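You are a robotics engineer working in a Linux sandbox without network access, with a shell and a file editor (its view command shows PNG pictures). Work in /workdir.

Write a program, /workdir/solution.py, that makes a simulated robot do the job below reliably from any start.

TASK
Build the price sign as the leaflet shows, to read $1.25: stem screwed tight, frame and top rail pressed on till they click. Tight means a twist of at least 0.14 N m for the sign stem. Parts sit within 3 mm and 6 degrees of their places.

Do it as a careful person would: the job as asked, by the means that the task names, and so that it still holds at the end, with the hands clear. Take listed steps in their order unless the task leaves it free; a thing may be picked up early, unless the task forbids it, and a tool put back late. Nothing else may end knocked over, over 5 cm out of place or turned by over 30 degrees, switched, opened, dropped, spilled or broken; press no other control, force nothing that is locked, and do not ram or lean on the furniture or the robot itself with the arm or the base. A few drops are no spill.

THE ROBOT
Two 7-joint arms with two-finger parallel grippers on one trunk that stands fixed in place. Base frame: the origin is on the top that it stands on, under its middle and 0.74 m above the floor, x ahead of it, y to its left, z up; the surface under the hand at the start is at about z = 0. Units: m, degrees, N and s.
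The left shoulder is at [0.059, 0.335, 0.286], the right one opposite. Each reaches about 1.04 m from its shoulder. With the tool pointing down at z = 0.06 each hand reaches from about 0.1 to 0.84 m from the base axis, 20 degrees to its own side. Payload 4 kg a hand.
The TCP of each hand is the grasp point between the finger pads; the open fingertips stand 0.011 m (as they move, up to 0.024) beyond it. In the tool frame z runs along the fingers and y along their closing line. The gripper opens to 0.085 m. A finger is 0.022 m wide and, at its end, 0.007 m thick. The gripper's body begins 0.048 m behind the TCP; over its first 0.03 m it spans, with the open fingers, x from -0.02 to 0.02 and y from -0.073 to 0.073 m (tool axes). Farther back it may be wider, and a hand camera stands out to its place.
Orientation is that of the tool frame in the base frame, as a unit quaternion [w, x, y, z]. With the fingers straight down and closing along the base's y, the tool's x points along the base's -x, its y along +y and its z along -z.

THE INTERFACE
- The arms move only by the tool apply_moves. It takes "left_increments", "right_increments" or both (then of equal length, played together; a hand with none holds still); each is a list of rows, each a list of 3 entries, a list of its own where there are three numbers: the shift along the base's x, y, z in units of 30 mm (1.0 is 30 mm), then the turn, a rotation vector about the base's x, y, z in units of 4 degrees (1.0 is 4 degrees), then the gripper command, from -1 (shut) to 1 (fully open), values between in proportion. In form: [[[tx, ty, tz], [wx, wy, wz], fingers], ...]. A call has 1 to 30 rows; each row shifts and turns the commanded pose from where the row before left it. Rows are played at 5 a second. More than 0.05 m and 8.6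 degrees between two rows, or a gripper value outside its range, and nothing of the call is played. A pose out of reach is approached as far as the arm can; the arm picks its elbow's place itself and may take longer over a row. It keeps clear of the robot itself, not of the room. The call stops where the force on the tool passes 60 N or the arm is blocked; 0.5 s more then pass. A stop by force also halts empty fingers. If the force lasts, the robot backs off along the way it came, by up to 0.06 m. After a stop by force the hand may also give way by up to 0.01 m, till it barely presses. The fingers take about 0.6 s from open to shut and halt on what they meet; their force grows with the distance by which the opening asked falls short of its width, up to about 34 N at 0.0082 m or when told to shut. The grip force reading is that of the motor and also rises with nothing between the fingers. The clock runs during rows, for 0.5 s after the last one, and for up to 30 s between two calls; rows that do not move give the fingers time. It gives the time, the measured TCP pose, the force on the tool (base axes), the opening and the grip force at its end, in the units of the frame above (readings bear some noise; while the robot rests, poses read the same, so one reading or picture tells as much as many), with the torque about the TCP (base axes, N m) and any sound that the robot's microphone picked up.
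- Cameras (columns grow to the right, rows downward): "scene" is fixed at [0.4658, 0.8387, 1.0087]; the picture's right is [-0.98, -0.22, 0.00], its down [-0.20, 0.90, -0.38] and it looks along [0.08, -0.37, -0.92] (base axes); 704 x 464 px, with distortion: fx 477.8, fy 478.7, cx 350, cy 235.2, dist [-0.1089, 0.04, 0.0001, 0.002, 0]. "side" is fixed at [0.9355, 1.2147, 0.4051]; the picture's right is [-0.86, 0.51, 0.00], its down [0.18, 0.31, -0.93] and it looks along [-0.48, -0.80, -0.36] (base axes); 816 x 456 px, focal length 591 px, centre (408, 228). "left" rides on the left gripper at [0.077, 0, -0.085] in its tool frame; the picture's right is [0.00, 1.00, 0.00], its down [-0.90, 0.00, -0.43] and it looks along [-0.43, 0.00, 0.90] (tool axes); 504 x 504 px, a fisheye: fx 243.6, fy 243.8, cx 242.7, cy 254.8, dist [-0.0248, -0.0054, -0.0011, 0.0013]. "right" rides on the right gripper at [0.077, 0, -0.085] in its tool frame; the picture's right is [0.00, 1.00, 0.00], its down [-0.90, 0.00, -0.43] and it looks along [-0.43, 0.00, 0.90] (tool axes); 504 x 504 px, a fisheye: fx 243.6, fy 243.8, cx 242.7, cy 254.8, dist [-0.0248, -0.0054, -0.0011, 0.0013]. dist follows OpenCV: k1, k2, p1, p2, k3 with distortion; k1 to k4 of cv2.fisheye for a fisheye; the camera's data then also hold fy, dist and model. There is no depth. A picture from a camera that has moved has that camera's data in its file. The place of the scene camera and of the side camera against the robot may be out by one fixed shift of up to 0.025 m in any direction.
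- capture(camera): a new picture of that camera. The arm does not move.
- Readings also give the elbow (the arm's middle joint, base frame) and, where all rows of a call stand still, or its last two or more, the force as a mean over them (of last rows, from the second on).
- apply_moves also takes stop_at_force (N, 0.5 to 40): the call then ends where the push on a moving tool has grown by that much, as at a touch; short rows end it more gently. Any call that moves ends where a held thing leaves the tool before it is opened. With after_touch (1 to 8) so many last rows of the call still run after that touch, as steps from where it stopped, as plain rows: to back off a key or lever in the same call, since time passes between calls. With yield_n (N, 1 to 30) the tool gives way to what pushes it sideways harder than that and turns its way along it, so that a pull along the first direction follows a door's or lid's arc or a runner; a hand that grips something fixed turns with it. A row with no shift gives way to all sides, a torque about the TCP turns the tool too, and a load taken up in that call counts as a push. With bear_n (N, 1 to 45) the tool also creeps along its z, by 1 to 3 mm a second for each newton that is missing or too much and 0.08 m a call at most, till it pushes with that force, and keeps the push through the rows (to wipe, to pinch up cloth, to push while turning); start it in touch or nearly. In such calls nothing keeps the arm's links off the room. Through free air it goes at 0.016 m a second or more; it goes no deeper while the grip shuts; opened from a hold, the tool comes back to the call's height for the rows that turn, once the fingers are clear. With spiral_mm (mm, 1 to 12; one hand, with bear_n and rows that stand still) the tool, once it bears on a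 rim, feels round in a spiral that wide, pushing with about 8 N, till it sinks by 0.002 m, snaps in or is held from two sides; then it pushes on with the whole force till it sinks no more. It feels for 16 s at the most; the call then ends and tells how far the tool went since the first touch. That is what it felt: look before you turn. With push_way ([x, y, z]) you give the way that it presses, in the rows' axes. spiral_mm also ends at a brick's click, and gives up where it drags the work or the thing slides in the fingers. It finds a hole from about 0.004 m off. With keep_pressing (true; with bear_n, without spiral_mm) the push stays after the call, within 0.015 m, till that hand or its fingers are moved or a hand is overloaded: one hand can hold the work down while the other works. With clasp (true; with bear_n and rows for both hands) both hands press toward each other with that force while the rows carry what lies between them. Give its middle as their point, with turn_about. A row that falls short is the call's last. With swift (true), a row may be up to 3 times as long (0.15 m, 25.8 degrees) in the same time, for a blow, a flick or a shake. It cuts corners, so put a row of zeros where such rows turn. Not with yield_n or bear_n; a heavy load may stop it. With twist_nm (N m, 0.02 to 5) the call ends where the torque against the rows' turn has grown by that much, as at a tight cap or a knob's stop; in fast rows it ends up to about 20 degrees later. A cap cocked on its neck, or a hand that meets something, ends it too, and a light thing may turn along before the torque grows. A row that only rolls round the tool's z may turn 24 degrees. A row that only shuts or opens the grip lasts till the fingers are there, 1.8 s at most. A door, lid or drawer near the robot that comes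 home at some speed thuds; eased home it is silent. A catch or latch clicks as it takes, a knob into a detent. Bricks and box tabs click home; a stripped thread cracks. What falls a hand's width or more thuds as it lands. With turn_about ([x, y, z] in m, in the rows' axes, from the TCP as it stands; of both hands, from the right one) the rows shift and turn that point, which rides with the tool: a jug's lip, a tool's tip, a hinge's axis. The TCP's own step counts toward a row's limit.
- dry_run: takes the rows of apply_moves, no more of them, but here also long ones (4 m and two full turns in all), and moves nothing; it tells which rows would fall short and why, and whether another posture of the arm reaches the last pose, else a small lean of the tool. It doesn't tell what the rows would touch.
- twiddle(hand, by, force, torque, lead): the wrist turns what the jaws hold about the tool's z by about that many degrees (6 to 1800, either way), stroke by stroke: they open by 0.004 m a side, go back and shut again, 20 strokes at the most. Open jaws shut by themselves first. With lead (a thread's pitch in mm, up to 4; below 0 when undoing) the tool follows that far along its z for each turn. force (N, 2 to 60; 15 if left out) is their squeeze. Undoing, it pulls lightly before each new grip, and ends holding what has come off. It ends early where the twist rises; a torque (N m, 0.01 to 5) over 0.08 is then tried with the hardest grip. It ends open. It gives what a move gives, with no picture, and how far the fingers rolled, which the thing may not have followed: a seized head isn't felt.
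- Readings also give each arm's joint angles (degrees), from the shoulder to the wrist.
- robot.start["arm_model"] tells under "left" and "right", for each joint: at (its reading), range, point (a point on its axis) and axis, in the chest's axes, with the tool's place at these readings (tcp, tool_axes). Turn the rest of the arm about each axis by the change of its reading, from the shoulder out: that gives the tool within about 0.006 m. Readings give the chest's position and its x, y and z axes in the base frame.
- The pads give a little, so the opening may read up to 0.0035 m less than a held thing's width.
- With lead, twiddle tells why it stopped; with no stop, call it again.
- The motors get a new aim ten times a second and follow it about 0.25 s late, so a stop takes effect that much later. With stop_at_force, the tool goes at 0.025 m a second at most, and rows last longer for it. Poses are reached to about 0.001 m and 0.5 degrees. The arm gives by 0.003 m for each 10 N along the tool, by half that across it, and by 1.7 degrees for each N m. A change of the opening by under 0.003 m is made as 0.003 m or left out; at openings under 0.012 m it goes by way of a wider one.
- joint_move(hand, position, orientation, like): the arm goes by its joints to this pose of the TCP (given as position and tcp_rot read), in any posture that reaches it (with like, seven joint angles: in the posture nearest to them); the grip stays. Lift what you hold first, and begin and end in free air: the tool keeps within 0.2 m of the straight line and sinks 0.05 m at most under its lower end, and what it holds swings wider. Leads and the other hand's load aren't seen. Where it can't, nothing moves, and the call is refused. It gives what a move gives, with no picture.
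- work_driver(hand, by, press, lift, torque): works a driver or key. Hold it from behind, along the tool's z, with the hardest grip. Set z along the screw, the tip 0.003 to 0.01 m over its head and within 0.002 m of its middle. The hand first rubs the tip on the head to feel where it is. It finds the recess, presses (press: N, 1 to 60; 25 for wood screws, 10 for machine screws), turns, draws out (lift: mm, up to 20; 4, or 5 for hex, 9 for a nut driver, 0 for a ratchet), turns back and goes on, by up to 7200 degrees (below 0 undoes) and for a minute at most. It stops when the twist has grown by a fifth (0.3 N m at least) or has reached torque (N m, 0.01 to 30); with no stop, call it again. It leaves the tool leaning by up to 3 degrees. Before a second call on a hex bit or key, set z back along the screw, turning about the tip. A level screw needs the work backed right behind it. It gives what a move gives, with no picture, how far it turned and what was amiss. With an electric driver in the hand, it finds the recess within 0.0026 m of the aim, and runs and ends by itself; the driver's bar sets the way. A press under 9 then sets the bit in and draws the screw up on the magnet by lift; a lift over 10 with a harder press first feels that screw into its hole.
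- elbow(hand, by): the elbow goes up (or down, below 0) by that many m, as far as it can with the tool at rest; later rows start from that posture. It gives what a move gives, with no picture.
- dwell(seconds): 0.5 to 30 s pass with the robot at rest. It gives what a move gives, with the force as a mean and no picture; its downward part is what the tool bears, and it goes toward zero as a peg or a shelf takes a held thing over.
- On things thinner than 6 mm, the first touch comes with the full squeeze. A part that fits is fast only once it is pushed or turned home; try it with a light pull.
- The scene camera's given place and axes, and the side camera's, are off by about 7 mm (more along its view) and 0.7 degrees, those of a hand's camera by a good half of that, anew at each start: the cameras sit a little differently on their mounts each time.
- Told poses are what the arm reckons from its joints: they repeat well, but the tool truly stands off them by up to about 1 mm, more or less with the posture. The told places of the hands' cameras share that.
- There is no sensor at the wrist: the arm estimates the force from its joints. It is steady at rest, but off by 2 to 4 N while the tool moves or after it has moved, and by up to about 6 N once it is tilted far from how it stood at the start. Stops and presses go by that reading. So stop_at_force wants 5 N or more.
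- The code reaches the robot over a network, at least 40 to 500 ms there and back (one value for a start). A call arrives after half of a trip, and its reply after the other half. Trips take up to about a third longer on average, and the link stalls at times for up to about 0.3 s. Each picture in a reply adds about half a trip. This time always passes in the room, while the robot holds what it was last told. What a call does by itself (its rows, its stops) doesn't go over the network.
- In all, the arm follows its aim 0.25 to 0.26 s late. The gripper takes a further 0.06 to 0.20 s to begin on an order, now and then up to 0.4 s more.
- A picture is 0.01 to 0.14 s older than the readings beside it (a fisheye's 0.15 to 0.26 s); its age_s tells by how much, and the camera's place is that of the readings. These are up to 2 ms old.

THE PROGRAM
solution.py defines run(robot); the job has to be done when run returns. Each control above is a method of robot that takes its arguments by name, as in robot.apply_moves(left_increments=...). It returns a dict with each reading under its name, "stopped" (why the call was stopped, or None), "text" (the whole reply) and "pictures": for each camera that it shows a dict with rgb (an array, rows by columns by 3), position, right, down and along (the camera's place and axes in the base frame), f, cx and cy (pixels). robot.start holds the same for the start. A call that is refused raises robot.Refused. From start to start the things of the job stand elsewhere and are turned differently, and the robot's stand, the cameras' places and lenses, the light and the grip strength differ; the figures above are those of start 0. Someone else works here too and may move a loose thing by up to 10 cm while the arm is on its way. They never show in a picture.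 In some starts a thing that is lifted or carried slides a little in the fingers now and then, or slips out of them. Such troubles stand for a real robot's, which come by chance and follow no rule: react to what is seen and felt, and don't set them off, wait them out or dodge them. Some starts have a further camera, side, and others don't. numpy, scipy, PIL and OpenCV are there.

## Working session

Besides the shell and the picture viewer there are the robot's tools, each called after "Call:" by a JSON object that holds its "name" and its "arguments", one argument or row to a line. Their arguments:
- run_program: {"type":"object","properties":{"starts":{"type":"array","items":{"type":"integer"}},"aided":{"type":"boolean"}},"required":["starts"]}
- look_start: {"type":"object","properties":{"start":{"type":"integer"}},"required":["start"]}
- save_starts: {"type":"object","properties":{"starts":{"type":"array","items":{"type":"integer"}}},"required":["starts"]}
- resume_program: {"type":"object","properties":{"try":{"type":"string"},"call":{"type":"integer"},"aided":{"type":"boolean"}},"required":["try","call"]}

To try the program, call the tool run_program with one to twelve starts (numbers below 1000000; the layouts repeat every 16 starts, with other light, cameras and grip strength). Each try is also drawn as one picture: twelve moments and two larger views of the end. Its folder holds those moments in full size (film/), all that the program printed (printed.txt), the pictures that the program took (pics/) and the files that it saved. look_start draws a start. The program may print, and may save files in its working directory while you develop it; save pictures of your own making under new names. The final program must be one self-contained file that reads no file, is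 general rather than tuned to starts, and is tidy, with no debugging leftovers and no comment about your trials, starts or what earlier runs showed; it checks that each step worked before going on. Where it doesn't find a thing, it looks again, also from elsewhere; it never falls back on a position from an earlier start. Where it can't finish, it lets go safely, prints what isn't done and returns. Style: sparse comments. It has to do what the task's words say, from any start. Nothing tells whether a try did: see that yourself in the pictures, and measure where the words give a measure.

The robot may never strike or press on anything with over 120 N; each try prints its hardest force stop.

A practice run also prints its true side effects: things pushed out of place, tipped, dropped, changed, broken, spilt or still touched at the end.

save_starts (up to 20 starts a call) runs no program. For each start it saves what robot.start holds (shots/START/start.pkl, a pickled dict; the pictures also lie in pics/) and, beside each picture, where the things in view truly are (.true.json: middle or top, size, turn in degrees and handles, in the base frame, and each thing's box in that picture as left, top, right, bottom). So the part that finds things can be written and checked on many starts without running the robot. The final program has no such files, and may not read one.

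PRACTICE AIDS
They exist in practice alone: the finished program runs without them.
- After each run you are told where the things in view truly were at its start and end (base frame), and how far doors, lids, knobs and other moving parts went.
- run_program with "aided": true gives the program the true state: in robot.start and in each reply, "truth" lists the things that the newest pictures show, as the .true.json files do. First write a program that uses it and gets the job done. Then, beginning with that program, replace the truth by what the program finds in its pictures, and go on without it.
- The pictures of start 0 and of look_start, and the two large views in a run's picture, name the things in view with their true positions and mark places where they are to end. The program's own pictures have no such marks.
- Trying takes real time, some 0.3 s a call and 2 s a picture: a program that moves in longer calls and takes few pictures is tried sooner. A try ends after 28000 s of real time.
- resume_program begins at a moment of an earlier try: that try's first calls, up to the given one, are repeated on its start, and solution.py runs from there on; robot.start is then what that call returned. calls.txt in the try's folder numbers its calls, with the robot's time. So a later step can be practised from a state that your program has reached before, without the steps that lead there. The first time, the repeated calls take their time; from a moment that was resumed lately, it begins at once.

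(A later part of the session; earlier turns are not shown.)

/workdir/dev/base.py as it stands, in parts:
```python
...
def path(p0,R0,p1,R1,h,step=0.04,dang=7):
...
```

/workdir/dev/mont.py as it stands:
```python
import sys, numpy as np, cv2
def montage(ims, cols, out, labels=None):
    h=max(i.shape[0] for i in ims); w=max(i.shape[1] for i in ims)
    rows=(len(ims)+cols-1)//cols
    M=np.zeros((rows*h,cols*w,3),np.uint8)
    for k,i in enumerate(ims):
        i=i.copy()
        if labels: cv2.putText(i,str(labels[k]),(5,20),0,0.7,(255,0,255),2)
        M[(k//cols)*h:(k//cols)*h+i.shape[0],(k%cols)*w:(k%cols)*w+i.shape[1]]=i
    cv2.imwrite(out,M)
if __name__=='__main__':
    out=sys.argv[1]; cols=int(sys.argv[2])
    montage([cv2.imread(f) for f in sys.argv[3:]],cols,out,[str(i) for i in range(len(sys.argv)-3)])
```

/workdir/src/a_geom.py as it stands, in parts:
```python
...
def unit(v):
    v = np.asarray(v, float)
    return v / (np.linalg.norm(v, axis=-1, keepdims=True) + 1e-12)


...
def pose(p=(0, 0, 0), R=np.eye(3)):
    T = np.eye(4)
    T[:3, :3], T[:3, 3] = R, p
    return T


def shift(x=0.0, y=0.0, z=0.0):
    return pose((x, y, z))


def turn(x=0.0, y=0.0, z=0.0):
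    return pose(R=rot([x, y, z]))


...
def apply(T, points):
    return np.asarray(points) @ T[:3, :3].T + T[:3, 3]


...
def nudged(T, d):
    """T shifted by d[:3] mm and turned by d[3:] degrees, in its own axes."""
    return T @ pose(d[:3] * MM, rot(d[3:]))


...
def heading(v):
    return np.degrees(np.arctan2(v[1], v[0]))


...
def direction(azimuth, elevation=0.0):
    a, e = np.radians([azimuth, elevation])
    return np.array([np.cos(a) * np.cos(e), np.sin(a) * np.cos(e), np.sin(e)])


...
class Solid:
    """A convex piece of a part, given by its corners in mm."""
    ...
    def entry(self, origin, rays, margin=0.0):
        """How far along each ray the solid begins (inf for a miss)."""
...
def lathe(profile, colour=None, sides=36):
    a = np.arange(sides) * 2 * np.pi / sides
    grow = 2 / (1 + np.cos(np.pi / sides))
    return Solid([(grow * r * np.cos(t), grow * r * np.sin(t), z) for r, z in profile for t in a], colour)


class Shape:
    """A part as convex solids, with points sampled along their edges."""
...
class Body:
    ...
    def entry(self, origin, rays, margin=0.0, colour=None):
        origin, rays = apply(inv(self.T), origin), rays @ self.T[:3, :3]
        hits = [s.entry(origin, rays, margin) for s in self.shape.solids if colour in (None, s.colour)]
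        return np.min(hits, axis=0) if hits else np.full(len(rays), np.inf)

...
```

View /workdir/dev/m.png

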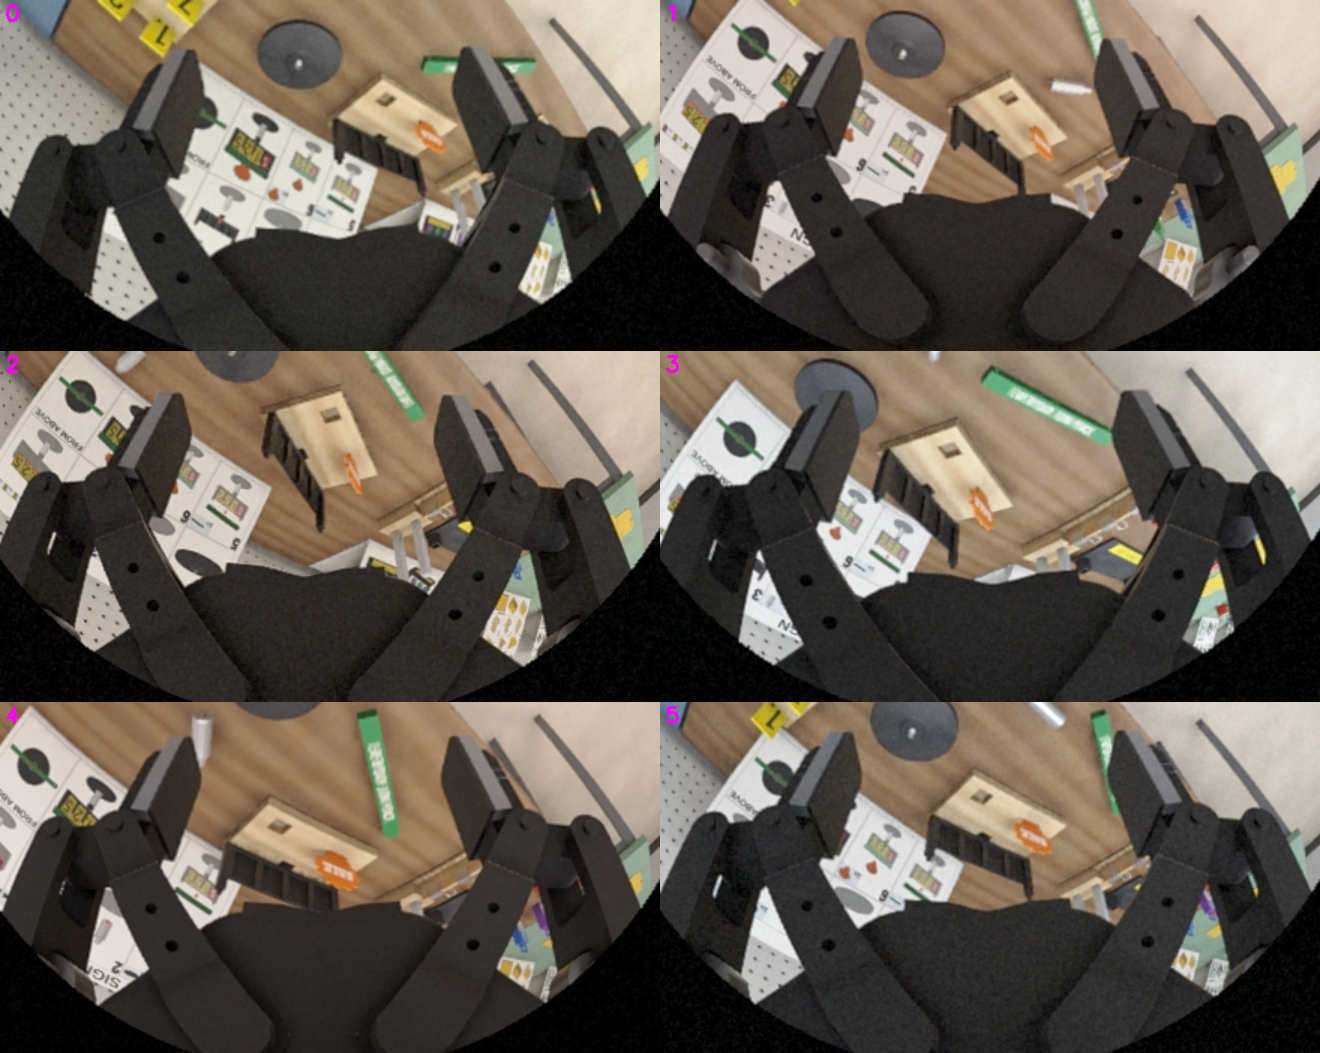

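```bash
cd /workdir && python3 -c "
import sys,json; sys.path.insert(0,'dev')
from view import *; from mont import montage
np.set_printoptions(linewidth=200,precision=2,suppress=True)
S=pickle.load(open('runs/004_start7/shots.pkl','rb')); im=S[4]['pic']['rgb']
cv2.imwrite('dev/m.png',cv2.resize(im[170:280,130:330,::-1],None,fx=4,fy=4,interpolation=cv2.INTER_NEAREST))
for f in ('runs/004_start7','runs/007_start0'):
  for s in pickle.load(open(f+'/shots.pkl','rb')):
    p=s['pic'];d=s['rd'];h=s['cam']
    q=d[h+'_tcp_rot']; R=Rot.from_quat([q[1],q[2],q[3],q[0]]).as_matrix()
    print(h,1000*R.T@(p['position']-d[h+'_position']),100*R.T@p['along'])
"
```

```text
left [ 75.95   0.01 -84.7 ] [-43.07   0.11  90.25]
left [ 76.49   0.36 -85.16] [-43.03   0.24  90.27]
left [ 76.82  -0.2  -85.1 ] [-43.09   0.18  90.23]
left [ 76.07   0.36 -84.47] [-42.92   0.19  90.32]
left [ 77.22   0.27 -85.36] [-43.01   0.06  90.28]
left [ 76.63   0.26 -85.16] [-42.96   0.24  90.3 ]
left [ 76.9    0.22 -84.89] [-43.08   0.12  90.25]
right [ 77.68  -0.51 -84.97] [-43.05   0.04  90.26]
right [ 77.62  -0.61 -84.88] [-43.05   0.04  90.26]
right [ 77.62  -0.61 -84.88] [-43.05   0.04  90.26]
right [ 77.49  -0.64 -84.89] [-43.05   0.04  90.26]
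left [ 76.68   0.05 -85.09] [-42.99  -0.04  90.29]
left [ 76.56  -0.57 -85.07] [-43.03  -0.05  90.27]
left [ 76.56  -0.1  -85.1 ] [-42.95   0.01  90.3 ]
right [ 77.97  -0.77 -84.83] [-43.23   0.15  90.18]
right [ 77.56  -0.64 -84.95] [-43.04   0.05  90.27]
right [ 77.56  -0.64 -84.95] [-43.05   0.03  90.26]
```

View /workdir/dev/m.png

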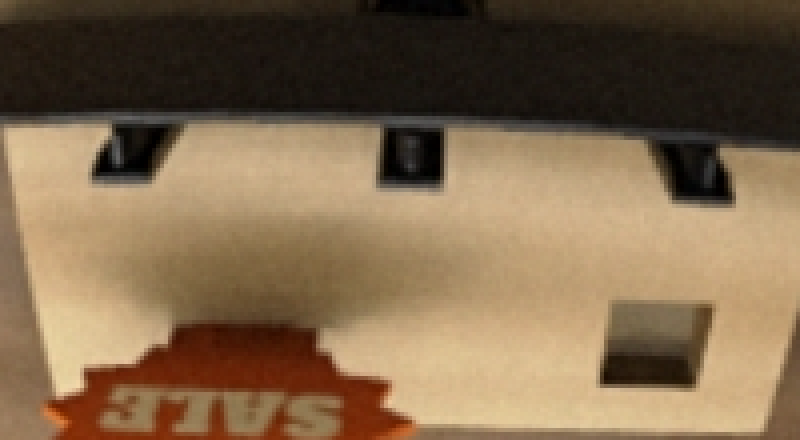

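```bash
cd /workdir && cat > src/c_vision.py <<'EOF'


# ---------------------------------------------------------------- pictures

BENCH_RGB = np.array([128.0, 97.0, 65.0])


def ramp(v, zero, one):
    return np.clip((v - zero) / (one - zero), 0, 1)


def sample(image, uv):
    flat = uv.reshape(-1, 2).astype(np.float32)
    flat = np.vstack([flat, np.zeros((-len(flat) % 1024, 2), np.float32)]).reshape(-1, 1024, 2)
    out = cv2.remap(image, flat[..., 0], flat[..., 1], cv2.INTER_LINEAR)
    return out.reshape(-1, *image.shape[2:])[:uv[..., 0].size].reshape(*uv.shape[:-1], *image.shape[2:])


class Mount:
    """How a hand camera truly sits, against its told place, and the bench's colour in it."""

    def __init__(self):
        self.T, self.gain = np.eye(4), np.ones(3)


class View:
    """One picture of a hand camera."""

    def __init__(self, picture, width, mount):
        self.data, self.mount, self.slip = picture, mount, np.eye(4)
        u, _, v = np.linalg.svd(np.c_[picture["right"], picture["down"], picture["along"]])
        self.told = pose(picture["position"], u @ v)
        self.tool = self.told @ inv(CAMERA)
        self.gripper = Body("gripper", gripper_shape(width), self.tool)
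        self.rgb = picture["rgb"].astype(np.float32)
        self.rgb *= self._white_balance().astype(np.float32)
        self.masks = {}

    @property
    def T(self):
        return self.told @ self.mount.T @ self.slip

    def project(self, points, T=None):
        q = apply(inv(self.T if T is None else T), points)
        d = self.data
        r = np.hypot(q[..., 0], q[..., 1]) + 1e-12
        a = np.arctan2(r, q[..., 2])
        bent = np.where(a < 1.4, a * np.polyval([*d["dist"][3::-1], 1], a * a), 9.0) / r
        return np.stack([d["f"] * q[..., 0] * bent + d["cx"], d["fy"] * q[..., 1] * bent + d["cy"]], -1)

    def rays(self, uv):
        d = self.data
        xy = (np.asarray(uv, float) - (d["cx"], d["cy"])) / (d["f"], d["fy"])
        a = r = np.linalg.norm(xy, axis=-1, keepdims=True) + 1e-9
        for _ in range(5):
            a = r / np.polyval([*d["dist"][3::-1], 1], a * a)
        return np.concatenate([xy / r * np.sin(a), np.cos(a)], -1) @ self.T[:3, :3].T

    def on_level(self, uv, z):
        rays = self.rays(uv)
        return self.T[:3, 3] + rays * (z - self.T[2, 3]) / np.minimum(rays[..., 2:], -1e-3)

    def inside(self, uv, margin=4):
        h, w = self.rgb.shape[:2]
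        d = self.data
        return ((np.hypot(uv[..., 0] - d["cx"], uv[..., 1] - d["cy"]) < 1.06 * d["f"] - margin)
                & (uv > margin).all(-1) & (uv < (w - 1 - margin, h - 1 - margin)).all(-1))

    def sees(self, points, blockers=()):
        """Which points are in the picture with nothing in front of them."""
        eye = self.T[:3, 3]
        rays, far = unit(points - eye), np.linalg.norm(points - eye, axis=1)
        seen = self.inside(self.project(points)) & (self.gripper.entry(eye, rays, 1.5 * MM) > far - 3 * MM)
        for body in blockers:
            seen &= body.entry(eye, rays, 0.3 * MM) > far - 2 * MM
        return seen

    def _white_balance(self):
        u, v = np.meshgrid(np.linspace(0.35, 0.85, 40), np.linspace(0.25, 0.75, 40))
        uv = self.project(np.stack([u, v, 0 * u], -1).reshape(-1, 3))
        c = sample(self.rgb, uv[self.inside(uv, 25)]) + 1 if self.inside(uv, 25).any() else np.ones((1, 3))
        c = c[(c[:, 0] > 1.15 * c[:, 1]) & (c[:, 0] < 1.6 * c[:, 1]) & (c[:, 1] > 1.15 * c[:, 2])
              & (c[:, 1] < 2.0 * c[:, 2]) & (c[:, 0] > 60)]
        if len(c) > 150:
            c = c[c[:, 1] < 1.25 * np.quantile(c[:, 1], 0.35)]
            self.mount.gain = BENCH_RGB / np.median(c, axis=0)
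        return self.mount.gain

    def mask(self, colour):
        """How much each pixel looks like that colour, from 0 to 1."""
        if colour not in self.masks:
            r, g, b = cv2.GaussianBlur(self.rgb, (0, 0), 0.6).transpose(2, 0, 1)
            light, warm = (r + g + b) / 3, (r - b) / (r + b + 20)
            red, yellow = (r - g) / (r + g + 20), (g - b) / (g + b + 20)
            self.masks[colour] = {
                "black": lambda: ramp(np.abs(r - b), 36, 16) * ramp(light, 150, 110) * ramp(g - r, 22, 10),
                "steel": lambda: ramp(warm, 0.24, 0.12) * ramp(light, 45, 75) * ramp(g - r, 22, 10),
                "shiny": lambda: ramp(warm, 0.24, 0.12) * ramp(light, 70, 130),
                "white": lambda: ramp(np.abs(warm), 0.16, 0.09) * ramp(light, 110, 140) * ramp(g - r, 22, 10),
                "wood": lambda: ramp(light, 105, 140) * ramp(warm, 0.1, 0.16) * ramp(yellow, 0.4, 0.28)
                * ramp(red, 0.22, 0.16),
                "yellow": lambda: ramp(yellow, 0.24, 0.5) * ramp(red, 0.22, 0.14) * ramp(red, -0.12, -0.05),
                "red": lambda: ramp(red, 0.2, 0.42),
                "orange": lambda: ramp(red, 0.16, 0.3),
                "green": lambda: ramp(red, 0.02, -0.16) * ramp(yellow, 0.02, 0.08),
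            }[colour]().astype(np.float32)
        return self.masks[colour]


# ---------------------------------------------------------------- fitting parts to pictures

def outline(body, view, blockers=()):
    """The visible points of a body's outline: own places, colours, pixels and outward normals."""
    s, R, eye = body.shape, body.T[:3, :3], view.T[:3, 3]
    sight = s.points - apply(inv(body.T), eye)
    pick = np.flatnonzero((sight * s.side_a).sum(1) * (sight * s.side_b).sum(1) < 0)
    pick = pick[view.sees(apply(body.T, s.points[pick]), [b for b in blockers if b.name != body.name])]
    out = unit(np.cross(s.along[pick], sight[pick]))
    out *= np.sign((out * (s.side_a[pick] + s.side_b[pick])).sum(1))[:, None]
    points, out, far = apply(body.T, s.points[pick]), out @ R.T, np.linalg.norm(sight[pick], axis=1)
    keep = body.entry(eye, unit(points - eye), -0.2 * MM) > far - 1.5 * MM
    beside = unit(points + out * far[:, None] * 0.008 - eye)
    for colour in set(s.colours[pick]):
        for other in [body] + [b for b in blockers if b.name != body.name]:
            which = np.flatnonzero(keep & (s.colours[pick] == colour))
            keep[which] = np.isinf(other.entry(eye, beside[which], colour=colour))
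    pick, points, out = pick[keep], points[keep], out[keep]
    uv = view.project(points)
    normal = unit(view.project(points + s.along[pick] @ R.T * 1e-4) - uv)[:, ::-1] * (1, -1)
    normal *= np.sign(((view.project(points + out * 1e-4) - uv) * normal).sum(1))[:, None]
    return s.points[pick], s.colours[pick], uv, normal


def find_edges(view, colours, uv, normal, reach):
    """Offsets (px) along the normals to where each colour ends, and how clear each is."""
    steps = np.arange(-reach - 2, reach + 2.01, 0.5)
    side = normal[:, ::-1] * (1, -1)
    lines = uv[:, None, None] + normal[:, None, None] * steps[:, None, None] + side[:, None, None] * [[-1], [0], [1]]
    member = np.zeros(lines.shape[:2])
    for colour in set(colours):
        member[colours == colour] = sample(view.mask(colour), lines[colours == colour]).mean(2)
    drop = (member[:, :-8] + member[:, 1:-7] - member[:, 7:-1] - member[:, 8:]) / 2
    best = (drop * np.exp(-0.5 * (steps[4:-4] / reach) ** 2)).argmax(1)
    clear, offset = drop[np.arange(len(uv)), best], steps[4:-4][best]
    fine = np.arange(-2, 2.01, 0.5)
    for _ in range(2):
        line = (uv[:, None, None] + normal[:, None, None] * (offset[:, None] + fine)[..., None, None]
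                + side[:, None, None] * [[-1], [0], [1]])
        c = sample(view.rgb, line).mean(2)
        step = c[:, :2].mean(1) - c[:, -2:].mean(1)
        slope = np.maximum(((c[:, :-1] - c[:, 1:]) * step[:, None]).sum(2), 0) ** 2 + 1e-6
        offset = offset + slope @ (fine[1:] - 0.25) / slope.sum(1)
    return offset, ramp(clear, 0.2, 0.6) * ramp(np.linalg.norm(step, axis=1), 12, 45)


class Free:
    """A pose to be fitted: how far (mm, degrees) it may stray, in the axes of `about`."""

    def __init__(self, owner, spread, about=None, field="T", riders=()):
        self.owners, self.field, self.spread = [owner, *riders], field, np.array(spread, float)
        self.starts = [getattr(o, field) for o in self.owners]
        self.about = about if about is not None else pose(owner.centre)
        self.axes = np.flatnonzero(self.spread)
        self.value = np.zeros(len(self.axes))

    def set(self, value):
        d = np.zeros(6)
        d[self.axes] = value
        for owner, start in zip(self.owners, self.starts):
            setattr(owner, self.field, nudged(self.about, d) @ inv(self.about) @ start)


def fit(bodies, views, frees, blockers=(), reaches=(6, 4, 2.5, 2)):
    """Moves the free poses till the outlines lie on the edges. Returns each body's share of matches."""
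    slots = np.cumsum([0] + [len(f.axes) for f in frees])
    spread = np.concatenate([f.spread[f.axes] for f in frees])
    value = np.concatenate([f.value for f in frees])
    share = {}
    for reach in reaches:
        pairs = []
        for body, view in itertools.product(bodies, views):
            points, colours, uv, normal = outline(body, view, [*bodies, *blockers])
            if len(points) > 3:
                offset, clear = find_edges(view, colours, uv, normal, reach)
                dense = min(1.0, 2 * MM * view.data["f"] / np.linalg.norm(body.centre - view.T[:3, 3]) / 3)
                pairs.append((body, view, points, uv + offset[:, None] * normal, normal, clear, dense))
        if not pairs:
            return {b.name: 0.0 for b in bodies}
        clear = np.concatenate([p[5] * p[6] for p in pairs])

        def errors(owners=None, base=None):
            return [((v.project(apply(b.T, pts)) - at) * n).sum(1)
                    if owners is None or any(o is b or o is v or o is v.mount for o in owners) else base[i]
                    for i, (b, v, pts, at, n, _, _) in enumerate(pairs)]

        base = errors()
        now, slopes = np.concatenate(base), []
        for f in frees:
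            for k in range(len(f.axes)):
                f.set(f.value + 0.01 * np.eye(len(f.axes))[k])
                slopes.append((np.concatenate(errors(f.owners, base)) - now) / 0.01)
            f.set(f.value)
        J, step = np.array(slopes).T, np.zeros(len(value))
        for scale in (reach, reach / 2, reach / 3, reach / 4, reach / 4):
            weight = clear / (1 + ((now + J @ step) / scale) ** 2) ** 2
            H = J.T @ (J * weight[:, None]) + np.diag(spread ** -2)
            step = -np.linalg.solve(H, J.T @ (weight * now) + value * spread ** -2)
        value = value + step
        for f, a, b in zip(frees, slots, slots[1:]):
            f.value, f.doubt = value[a:b], np.sqrt(np.diag(np.linalg.inv(H)))[a:b]
            f.set(f.value)
        hits = [(p[0].name, (np.abs(e) < 1.0) & (p[5] > 0.25)) for p, e in zip(pairs, errors())]
        for body in bodies:
            own = np.concatenate([h for name, h in hits if name == body.name] + [np.zeros(4)])
            share[body.name] = own.mean()
    return share
EOF
cat > src/b_parts.py <<'EOF'


# ---------------------------------------------------------------- the parts (mm; x right, y back, z up)

CAMERA = pose((0.0768, 0, -0.0851), np.c_[Y, -direction(0, 25.5), direction(180, 64.5)])


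def fingertip(width):
    """How far (m) the fingertips stand beyond the TCP at that opening."""
    return 0.0245 - 0.057 + np.sqrt(0.057 ** 2 - (width / 2 - 0.0055) ** 2)


def gripper_shape(width):
    w, tip = width / 2 / MM, fingertip(width) / MM
    solids = [box(76, 80, (-150, -64)), box(44, 76, (-66, -56))]
    for s in (-1, 1):
        solids.append(Solid([(x, s * y, z) for x in (-11, 11) for y, z in
                             ((w, tip), (w + 8, tip), (w + 15, tip - 12), (w + 15, tip - 40), (w, tip - 38))]))
        solids.append(Solid([(x, s * y, z) for x in (-19, 19) for y, z in
                             ((w + 2, tip - 38), (w + 30, tip - 38), (w / 2 + 52, -78), (6, -82))]))
    return Shape(solids)


def block_shape(x, y):
    return Shape([box(x, y, (18.8, 19), "wood"), box(x - 0.2, y - 0.2, (0, 18.8))], 3)


def frame_shape():
    solids = [lathe([(12, 0), (12, 20)], "black", 24), box(201, 12, (18, 24), "black"),
              box(180, (3, 6), (24, 66), "black")]
    for x in (-45.5, 0, 45.5):
        solids += [box((x - 0.75, x + 0.75), (-4, 3), (24, 66), "black"),
                   box((x - 4.5, x + 4.5), (-6, -4), (24, 66), "black")]
    for s in (-1, 1):
        solids += [box((s * 90, s * 100.5), 12, (24, 96), "black"), box((s * 86, s * 90), (-6, -4), (24, 66), "black"),
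                   Solid([(s * 95.5 + a * r, b * r, z) for a in (-1, 1) for b in (-1, 1)
                          for r, z in ((3, 96), (3, 104), (1.5, 108))], "black")]
    return Shape(solids)


FOOT = Shape([lathe([(60, 0), (60, 8), (57, 11), (20, 13)], "black", 72), lathe([(18, 13), (15, 18)], "black", 24),
              lathe([(4, 18), (4, 31), (3, 32)], "shiny", 16)], 1.5)
STEM = Shape([lathe([(12, 0), (12, 56)], "steel"), lathe([(7, 56), (7, 69), (5, 72)], "steel", 24)], 1.5)
FRAME = frame_shape()
RAIL = Shape([box(207, 16, (0, 22), "green")])
TILE = {c: Shape([box(40, 4, (0, 66), c)], 1.5) for c in ("yellow", "red")}
NUMERAL_BLOCK, FITTING_BLOCK = block_shape(130, 170), block_shape(190, 125)
EOF
cat > dev/lib.py <<'EOF'
import sys, glob, pickle, json, os, time
sys.path.insert(0,'/workdir/dev')
for _f in sorted(glob.glob('/workdir/src/*.py')): exec(compile(open(_f).read(),_f,'exec'))
from mont import montage
np.set_printoptions(linewidth=200,precision=2,suppress=True)
def gam(im,g): return (255*(np.clip(im,0,255)/255.)**g).astype(np.uint8)
def zoomv(view,target,fov,size=(700,500),g=0.7,bodies=(),blockers=(),wire=False,up=None,img=None):
    eye=view.T[:3,3]; a=unit(np.array(target)-eye)
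    up=view.T[:3,1] if up is None and abs(a[2])>0.97 else (UP if up is None else up)
    r=unit(np.cross(a,up)); d=np.cross(a,r)
    f=size[0]/2/np.tan(np.radians(fov/2)); u,v=np.meshgrid(np.arange(size[0])-size[0]/2,np.arange(size[1])-size[1]/2)
    m=view.project(eye+a+u[...,None]/f*r+v[...,None]/f*d).astype(np.float32)
    im=gam(cv2.remap(view.rgb if img is None else img,m[...,0],m[...,1],cv2.INTER_CUBIC),g)[...,::-1].copy()
    def px(P): q=P-eye; return np.c_[q@r,q@d]/(q@a)[:,None]*f+np.array(size)/2
    for b in bodies:
        if wire:
            s=b.shape; P=apply(b.T,s.points); far=np.linalg.norm(P-eye,axis=1)
            k=((s.side_a*s.side_b).sum(1)<0.85)&(b.entry(eye,unit(P-eye),-0.15*MM)>far-1.2*MM)
            for p in px(P[k]): cv2.circle(im,(int(p[0]*16),int(p[1]*16)),8,(255,255,0),-1,cv2.LINE_AA,4)
        pts,col,uv,n=outline(b,view,[*bodies,*blockers])
        if len(pts)==0: continue
        off,cl=find_edges(view,col,uv,n,2)
        for p,o,c in zip(px(apply(b.T,pts)),off,cl):
            cv2.circle(im,(int(p[0]*16),int(p[1]*16)),10,(0,255,0) if abs(o)<0.6 and c>.25 else ((255,0,255) if c<=.25 else (0,0,255)),-1,cv2.LINE_AA,4)
    return im
def orthov(view,T,xr,yr,s=5,g=0.6,grid=10):
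    xs=np.arange(xr[0],xr[1],1/s); ys=np.arange(yr[1],yr[0],-1/s); u,v=np.meshgrid(xs,ys)
    m=view.project(apply(T,np.stack([u,v,0*u],-1)*MM)).astype(np.float32)
    im=gam(cv2.remap(view.rgb,m[...,0],m[...,1],cv2.INTER_CUBIC),g)[...,::-1].copy()
    for x in range(int(np.ceil(xr[0]/grid))*grid,int(xr[1]),grid):
        for y in range(int(np.ceil(yr[0]/grid))*grid,int(yr[1]),grid):
            cv2.circle(im,(int((x-xr[0])*s),int((yr[1]-y)*s)),1,(255,255,0),-1)
        cv2.putText(im,str(x),(int((x-xr[0])*s)-8,im.shape[0]-3),0,0.35,(255,0,255),1)
    for y in range(int(np.ceil(yr[0]/grid))*grid,int(yr[1]),grid):
        cv2.putText(im,str(y),(0,int((yr[1]-y)*s)+4),0,0.35,(255,0,255),1)
    return im
def truth_of(s):
    T={}
    for f in glob.glob(f'/workdir/shots/{s}/pics/*.true.json'):
        for t in json.load(open(f))['things']: T[t['name']]=t
    return T
def stand(t,z): return pose([*t['centre'][:2],z],rot([0,0,t['yaw']]))
def loadviews(run,cam='left',mount=None):
    m=mount or Mount()
    return [View(s['pic'],s['rd'][cam+'_width'],m) for s in pickle.load(open(f'/workdir/runs/{run}/shots.pkl','rb')) if s['cam']==cam]
EOF
cat > dev/t1.py <<'EOF'
from lib import *
T=truth_of(7); V=loadviews('004_start7'); m=V[0].mount
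d=pickle.load(open('shots/7/start.pkl','rb')); V.append(View(d['pictures']['left'],0.085,m))
fb=Body('fb',FITTING_BLOCK,stand(T['fitting block'],0)); nb=Body('nb',NUMERAL_BLOCK,stand(T['numeral block'],0))
fr=Body('fr',FRAME,stand(T['sign frame'],0.005)); ft=Body('ft',FOOT,stand(T['sign foot'],0))
B=[fb,nb,ft]
F=[Free(m,[4,4,4,.5,.5,.5],np.eye(4))]+[Free(b,[2,2,.5,0,0,2]) for b in B]
t=time.time(); print(fit(B,V,F,[fr],(14,10,6,4,3)),time.time()-t)
F+=[Free(v,[.4,.4,.4,.08,.08,.08],np.eye(4),'slip') for v in V]
print(fit(B,V,F,[fr],(3,2,2)))
for f in F: print(f.value,f.doubt)
f=Free(fr,[2,2,1,1,1,1]); print(fit([fr],V,[f],B),f.value)
pickle.dump((m.T,[v.slip for v in V],fb.T,fr.T),open('dev/c7.pkl','wb'))
montage([zoomv(V[i],fr.centre,85,bodies=[fr,fb],wire=True,g=0.5) for i in (0,2,3,4)],2,'dev/m.png')
EOF
python3 dev/t1.py
```

```text
{'fb': np.float64(0.6731571627260083), 'nb': np.float64(0.7005494505494505), 'ft': np.float64(0.9429081177520071)} 0.7892093658447266
{'fb': np.float64(0.702928870292887), 'nb': np.float64(0.6960110041265475), 'ft': np.float64(0.9420677361853832)}
[1.11 0.01 6.62 0.12 0.07 0.21] [0.33 0.4  0.3  0.07 0.08 0.07]
[ 0.33  1.48 -0.3   0.29] [0.27 0.24 0.31 0.12]
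[ 0.46  0.74 -0.31  0.15] [0.43 0.47 0.38 0.21]
[-0.13  0.33  1.26 -0.23] [0.3  0.32 0.32 1.61]
[ 0.1  -0.02  0.    0.    0.01  0.01] [0.3  0.26 0.4  0.08 0.08 0.07]
[-0.08  0.02 -0.01  0.   -0.   -0.01] [0.3  0.28 0.4  0.08 0.08 0.07]
[ 0.26 -0.01 -0.03  0.    0.02  0.03] [0.3  0.29 0.38 0.08 0.08 0.07]
[-0.11 -0.53 -0.27  0.08  0.   -0.02] [0.34 0.31 0.34 0.07 0.07 0.07]
[-0.05  0.07  0.1   0.03 -0.02 -0.03] [0.33 0.32 0.32 0.06 0.06 0.06]
[-0.06  0.16  0.06 -0.03 -0.01  0.04] [0.31 0.31 0.3  0.06 0.06 0.06]
[ 0.01  0.13  0.01 -0.02 -0.01  0.01] [0.32 0.32 0.31 0.06 0.06 0.06]
[-0.07  0.19  0.2  -0.06  0.01 -0.02] [0.38 0.36 0.36 0.06 0.07 0.07]
{'fr': np.float64(0.5531702446330504)} [ 0.09  1.    1.69 -0.11 -0.04  0.34]
```

View /workdir/dev/m.png

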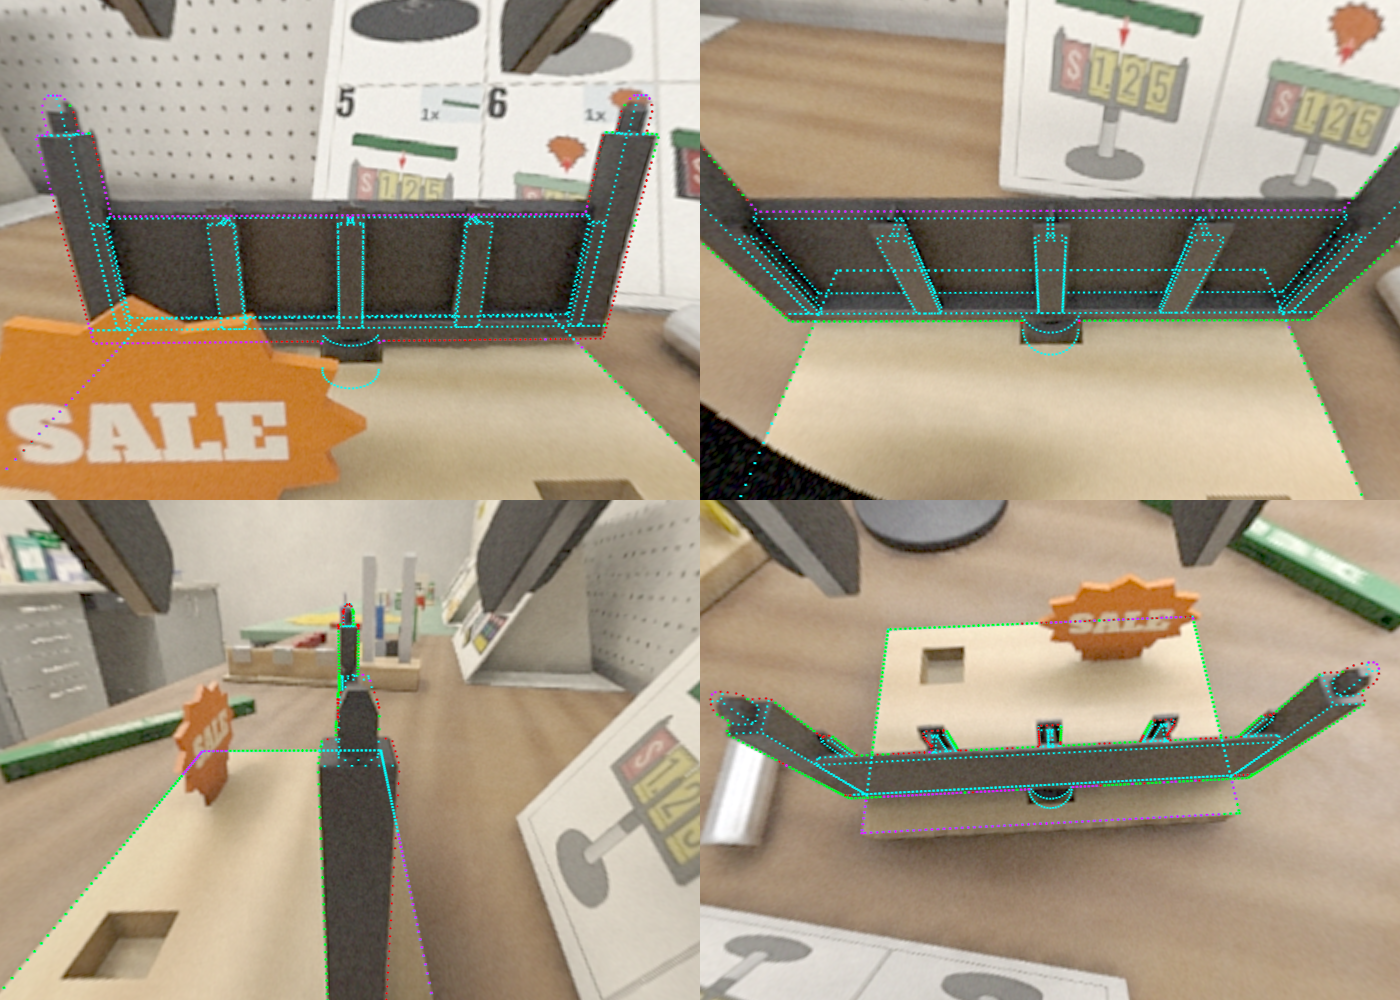

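```bash
cd /workdir && cat > dev/t2.py <<'EOF'
from lib import *
V=loadviews('004_start7'); m=V[0].mount
m.T,sl,fbT,frT=pickle.load(open('dev/c7.pkl','rb'))
for v,s in zip(V,sl): v.slip=s
fr=frT.copy(); fr[2,3]=0.005; fr[:3,:3]=rot([0,0,heading(frT[:3,0])])
front=fr@shift(y=-0.006)@turn(x=90)
a=orthov(V[0],front,(-110,110),(5,115),6,0.45)
b=orthov(V[4],fr@shift(z=0.072),(-110,110),(-15,15),6,0.45,5)
c=orthov(V[2],fr@shift(z=0.072),(-110,110),(-15,15),6,0.45,5)
cv2.imwrite('dev/m.png',np.vstack([a,b,c]))
EOF
python3 dev/t2.py
```

```text
(no output)
```

View /workdir/dev/m.png

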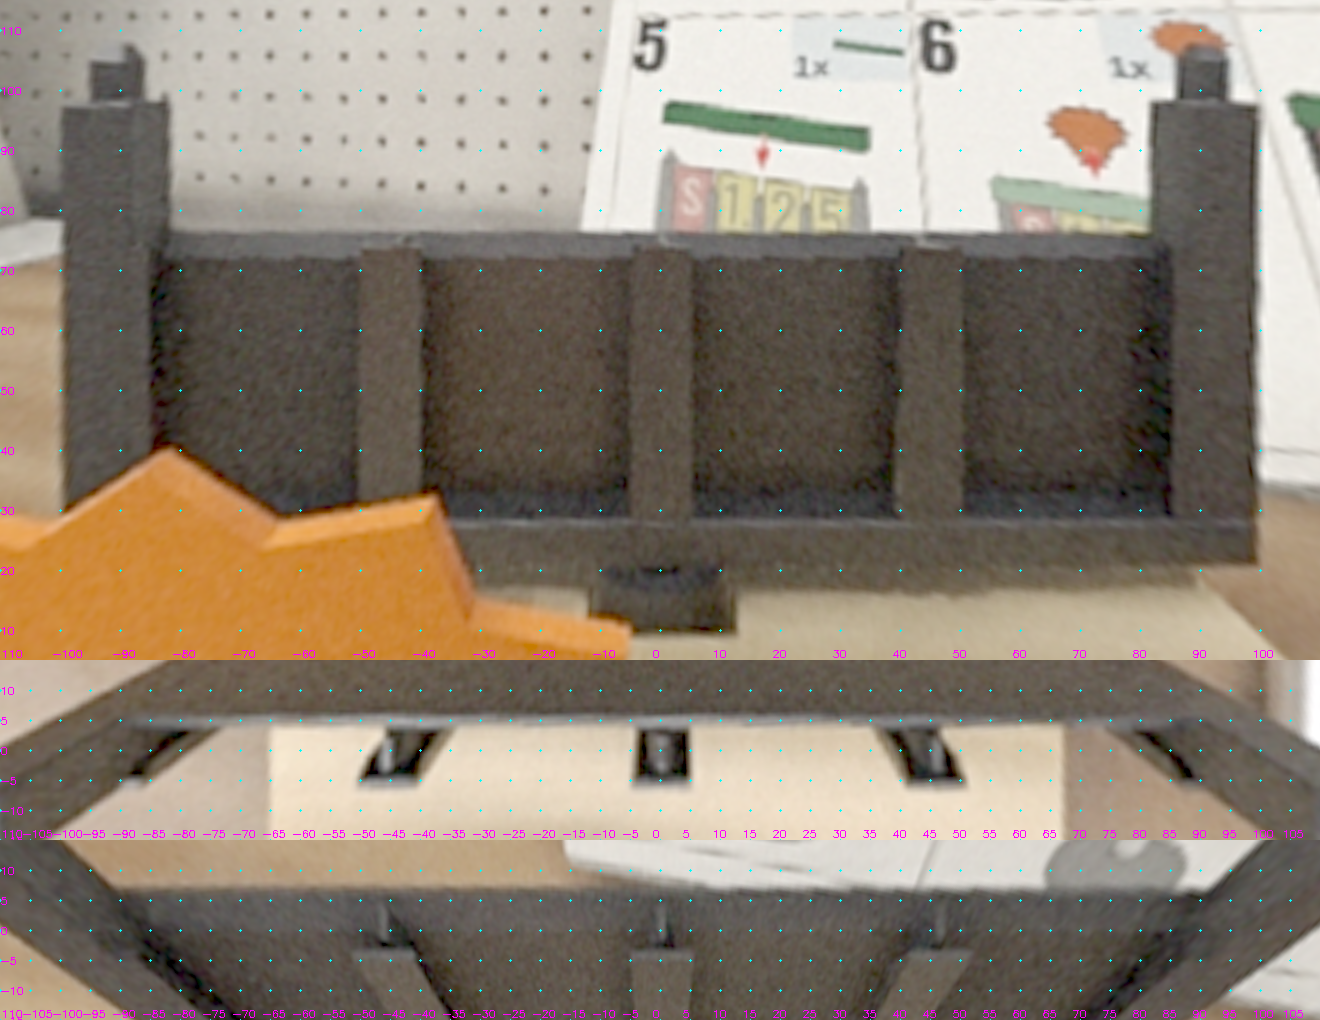

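```bash
cd /workdir && cat >> dev/lib.py <<'EOF'
def fitdims(build,P,bodyviews,frees,blockers=(),others=(),views=None,iters=5,reaches=(4,3,2,2,2,2,2,2),sig=2.):
    """GN on shape parameters; correspondences follow the perturbed shape by nearest sample"""
    from scipy.spatial import cKDTree
    keys=list(P); P0=dict(P)
    for it in range(iters):
        sh=build(P)
        for b,_ in bodyviews: b.shape=sh
        for b,vs in bodyviews: 
            fr=[f for f in frees if f.owners[0] is b]
            if fr: fit([b],vs,fr,blockers,(reaches[it],))
        shp=[build({**P,k:P[k]+0.05}) for k in keys]
        rows=[];res=[];W=[]
        for b,vs in bodyviews:
            for v in vs:
                pts,col,uv,n=outline(b,v,blockers)
                if len(pts)<4: continue
                off,cl=find_edges(v,col,uv,n,reaches[it])
                idx=cKDTree(sh.points).query(pts)[1]; J=[]
                for s2 in shp:
                    d,j=cKDTree(s2.points).query(pts,k=4); al=np.abs((s2.along[j]*sh.along[idx][:,None]).sum(2))>0.98
                    j=j[np.arange(len(j)),al.argmax(1)]; D=s2.points[j]-pts; D-=sh.along[idx]*(D*sh.along[idx]).sum(1)[:,None]
                    D[np.linalg.norm(D,axis=1)>0.2e-3]=0
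                    J.append(((v.project(apply(b.T,pts+D))-uv)*n).sum(1)/0.05)
                rows.append(np.array(J).T); res.append(off); W.append(cl/(1+(off/(reaches[it]/2))**2)**2)
        J=np.vstack(rows); r=np.concatenate(res); w=np.concatenate(W)
        H=J.T@(J*w[:,None])+np.eye(len(keys))/sig**2
        st=np.linalg.solve(H,J.T@(w*r)-np.array([P[k]-P0[k] for k in keys])/sig**2)
        for k,s in zip(keys,st): P[k]+=s
    print({k:(round(P[k],2),round(float(s),2)) for k,s in zip(keys,np.sqrt(np.diag(np.linalg.inv(H))))},'rms',np.sqrt((w*r*r).sum()/w.sum()))
    for b,_ in bodyviews: b.shape=build(P)
    return P
EOF
cat > dev/t2.py <<'EOF'
from lib import *
V=loadviews('004_start7'); m=V[0].mount
m.T,sl,fbT,frT=pickle.load(open('dev/c7.pkl','rb'))
for v,s in zip(V,sl): v.slip=s
T=truth_of(7)
fr=frT.copy(); fr[2,3]=fbT[2,3]+0.005; fr[:3,:3]=rot([0,0,heading(frT[:3,0])])
def build(p):
    yb,yf=p['y'],-p['y']
    solids = [lathe([(12, 0), (12, p['z0']+1)], "black", 24), box(2*p['xo'], (yf,yb), (p['z0'], 28), "black"),
              Solid([(x,y,z) for x in (-90,90) for y,z in ((p['yp'],28),(yb,28),(yb,p['zt']),(yb-.8,p['zt']),(p['yp'],p['zt']-5))],'black')]
    for x in (-p['pitch'], 0, p['pitch']):
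        solids += [box((x - 1, x + 1), (-4, 3), (28, p['zt']-2), "black"),
                   box((x - p['lip'], x + p['lip']), (yf, yf+1.5), (28, p['zt']), "black")]
    for s in (-1, 1):
        solids += [box((s * p['xi'], s * p['xo']), (yf,yb), (28, p['zp']), "black"), box((s * 86, s * 91), (yf,yf+1.5), (28, p['zt']), "black"),
                   Solid([(s * p['xp'] + a * r, b * r, z) for a in (-1, 1) for b in (-1, 1)
                          for r, z in ((p['r'], p['zp']-1), (p['r'], p['zc']), (p['r2'], p['ze']))], "black")]
    return Shape(solids,1.5)
P=dict(y=5.5,z0=21,xo=100,yp=3,zt=73,pitch=45.5,lip=5,xi=90,zp=97,xp=95,r=3,zc=104,r2=1.5,ze=108)
b=Body('fr',build(P),fr); fb=Body('fb',Shape([box(190,125,(0,19))]),fbT)
fl=Body('fl',Shape([box(84,3,(0,73))]),stand(T['sale flash'],0.007))
fitdims(build,P,[(b,V[:5])],[Free(b,[2,2,0,.3,.3,1])],[fb,fl],iters=8)
print('frame in block',(inv(fbT)@b.T)[:3,3]*1000, 'flash', (inv(fbT)@fl.T)[:3,3]*1000)
ims=[zoomv(V[i],b.centre,85,bodies=[b],blockers=[fb,fl],wire=True,g=0.5) for i in (0,4)]
f=fl.T@turn(x=90)
ims+=[orthov(V[0],f@shift(z=0.0015),(-55,55),(0,80),6,0.7),orthov(V[4],f@shift(z=-0.0015),(-55,55),(0,80),6,0.7)]
montage(ims,2,'dev/m.png')
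EOF
python3 dev/t2.py
```

```text
{'y': (np.float64(5.86), 0.03), 'z0': (np.float64(20.06), 0.11), 'xo': (np.float64(100.36), 0.06), 'yp': (np.float64(3.0), 2.0), 'zt': (np.float64(73.95), 0.04), 'pitch': (np.float64(46.05), 0.14), 'lip': (np.float64(5.15), 0.1), 'xi': (np.float64(89.23), 0.09), 'zp': (np.float64(97.96), 0.08), 'xp': (np.float64(94.89), 0.11), 'r': (np.float64(3.02), 0.06), 'zc': (np.float64(104.64), 0.33), 'r2': (np.float64(1.4), 0.2), 'ze': (np.float64(107.95), 0.2)} rms 0.3481986909009816
frame in block [-0.02 39.9   5.  ] flash [-38.85 -34.84   7.3 ]
```

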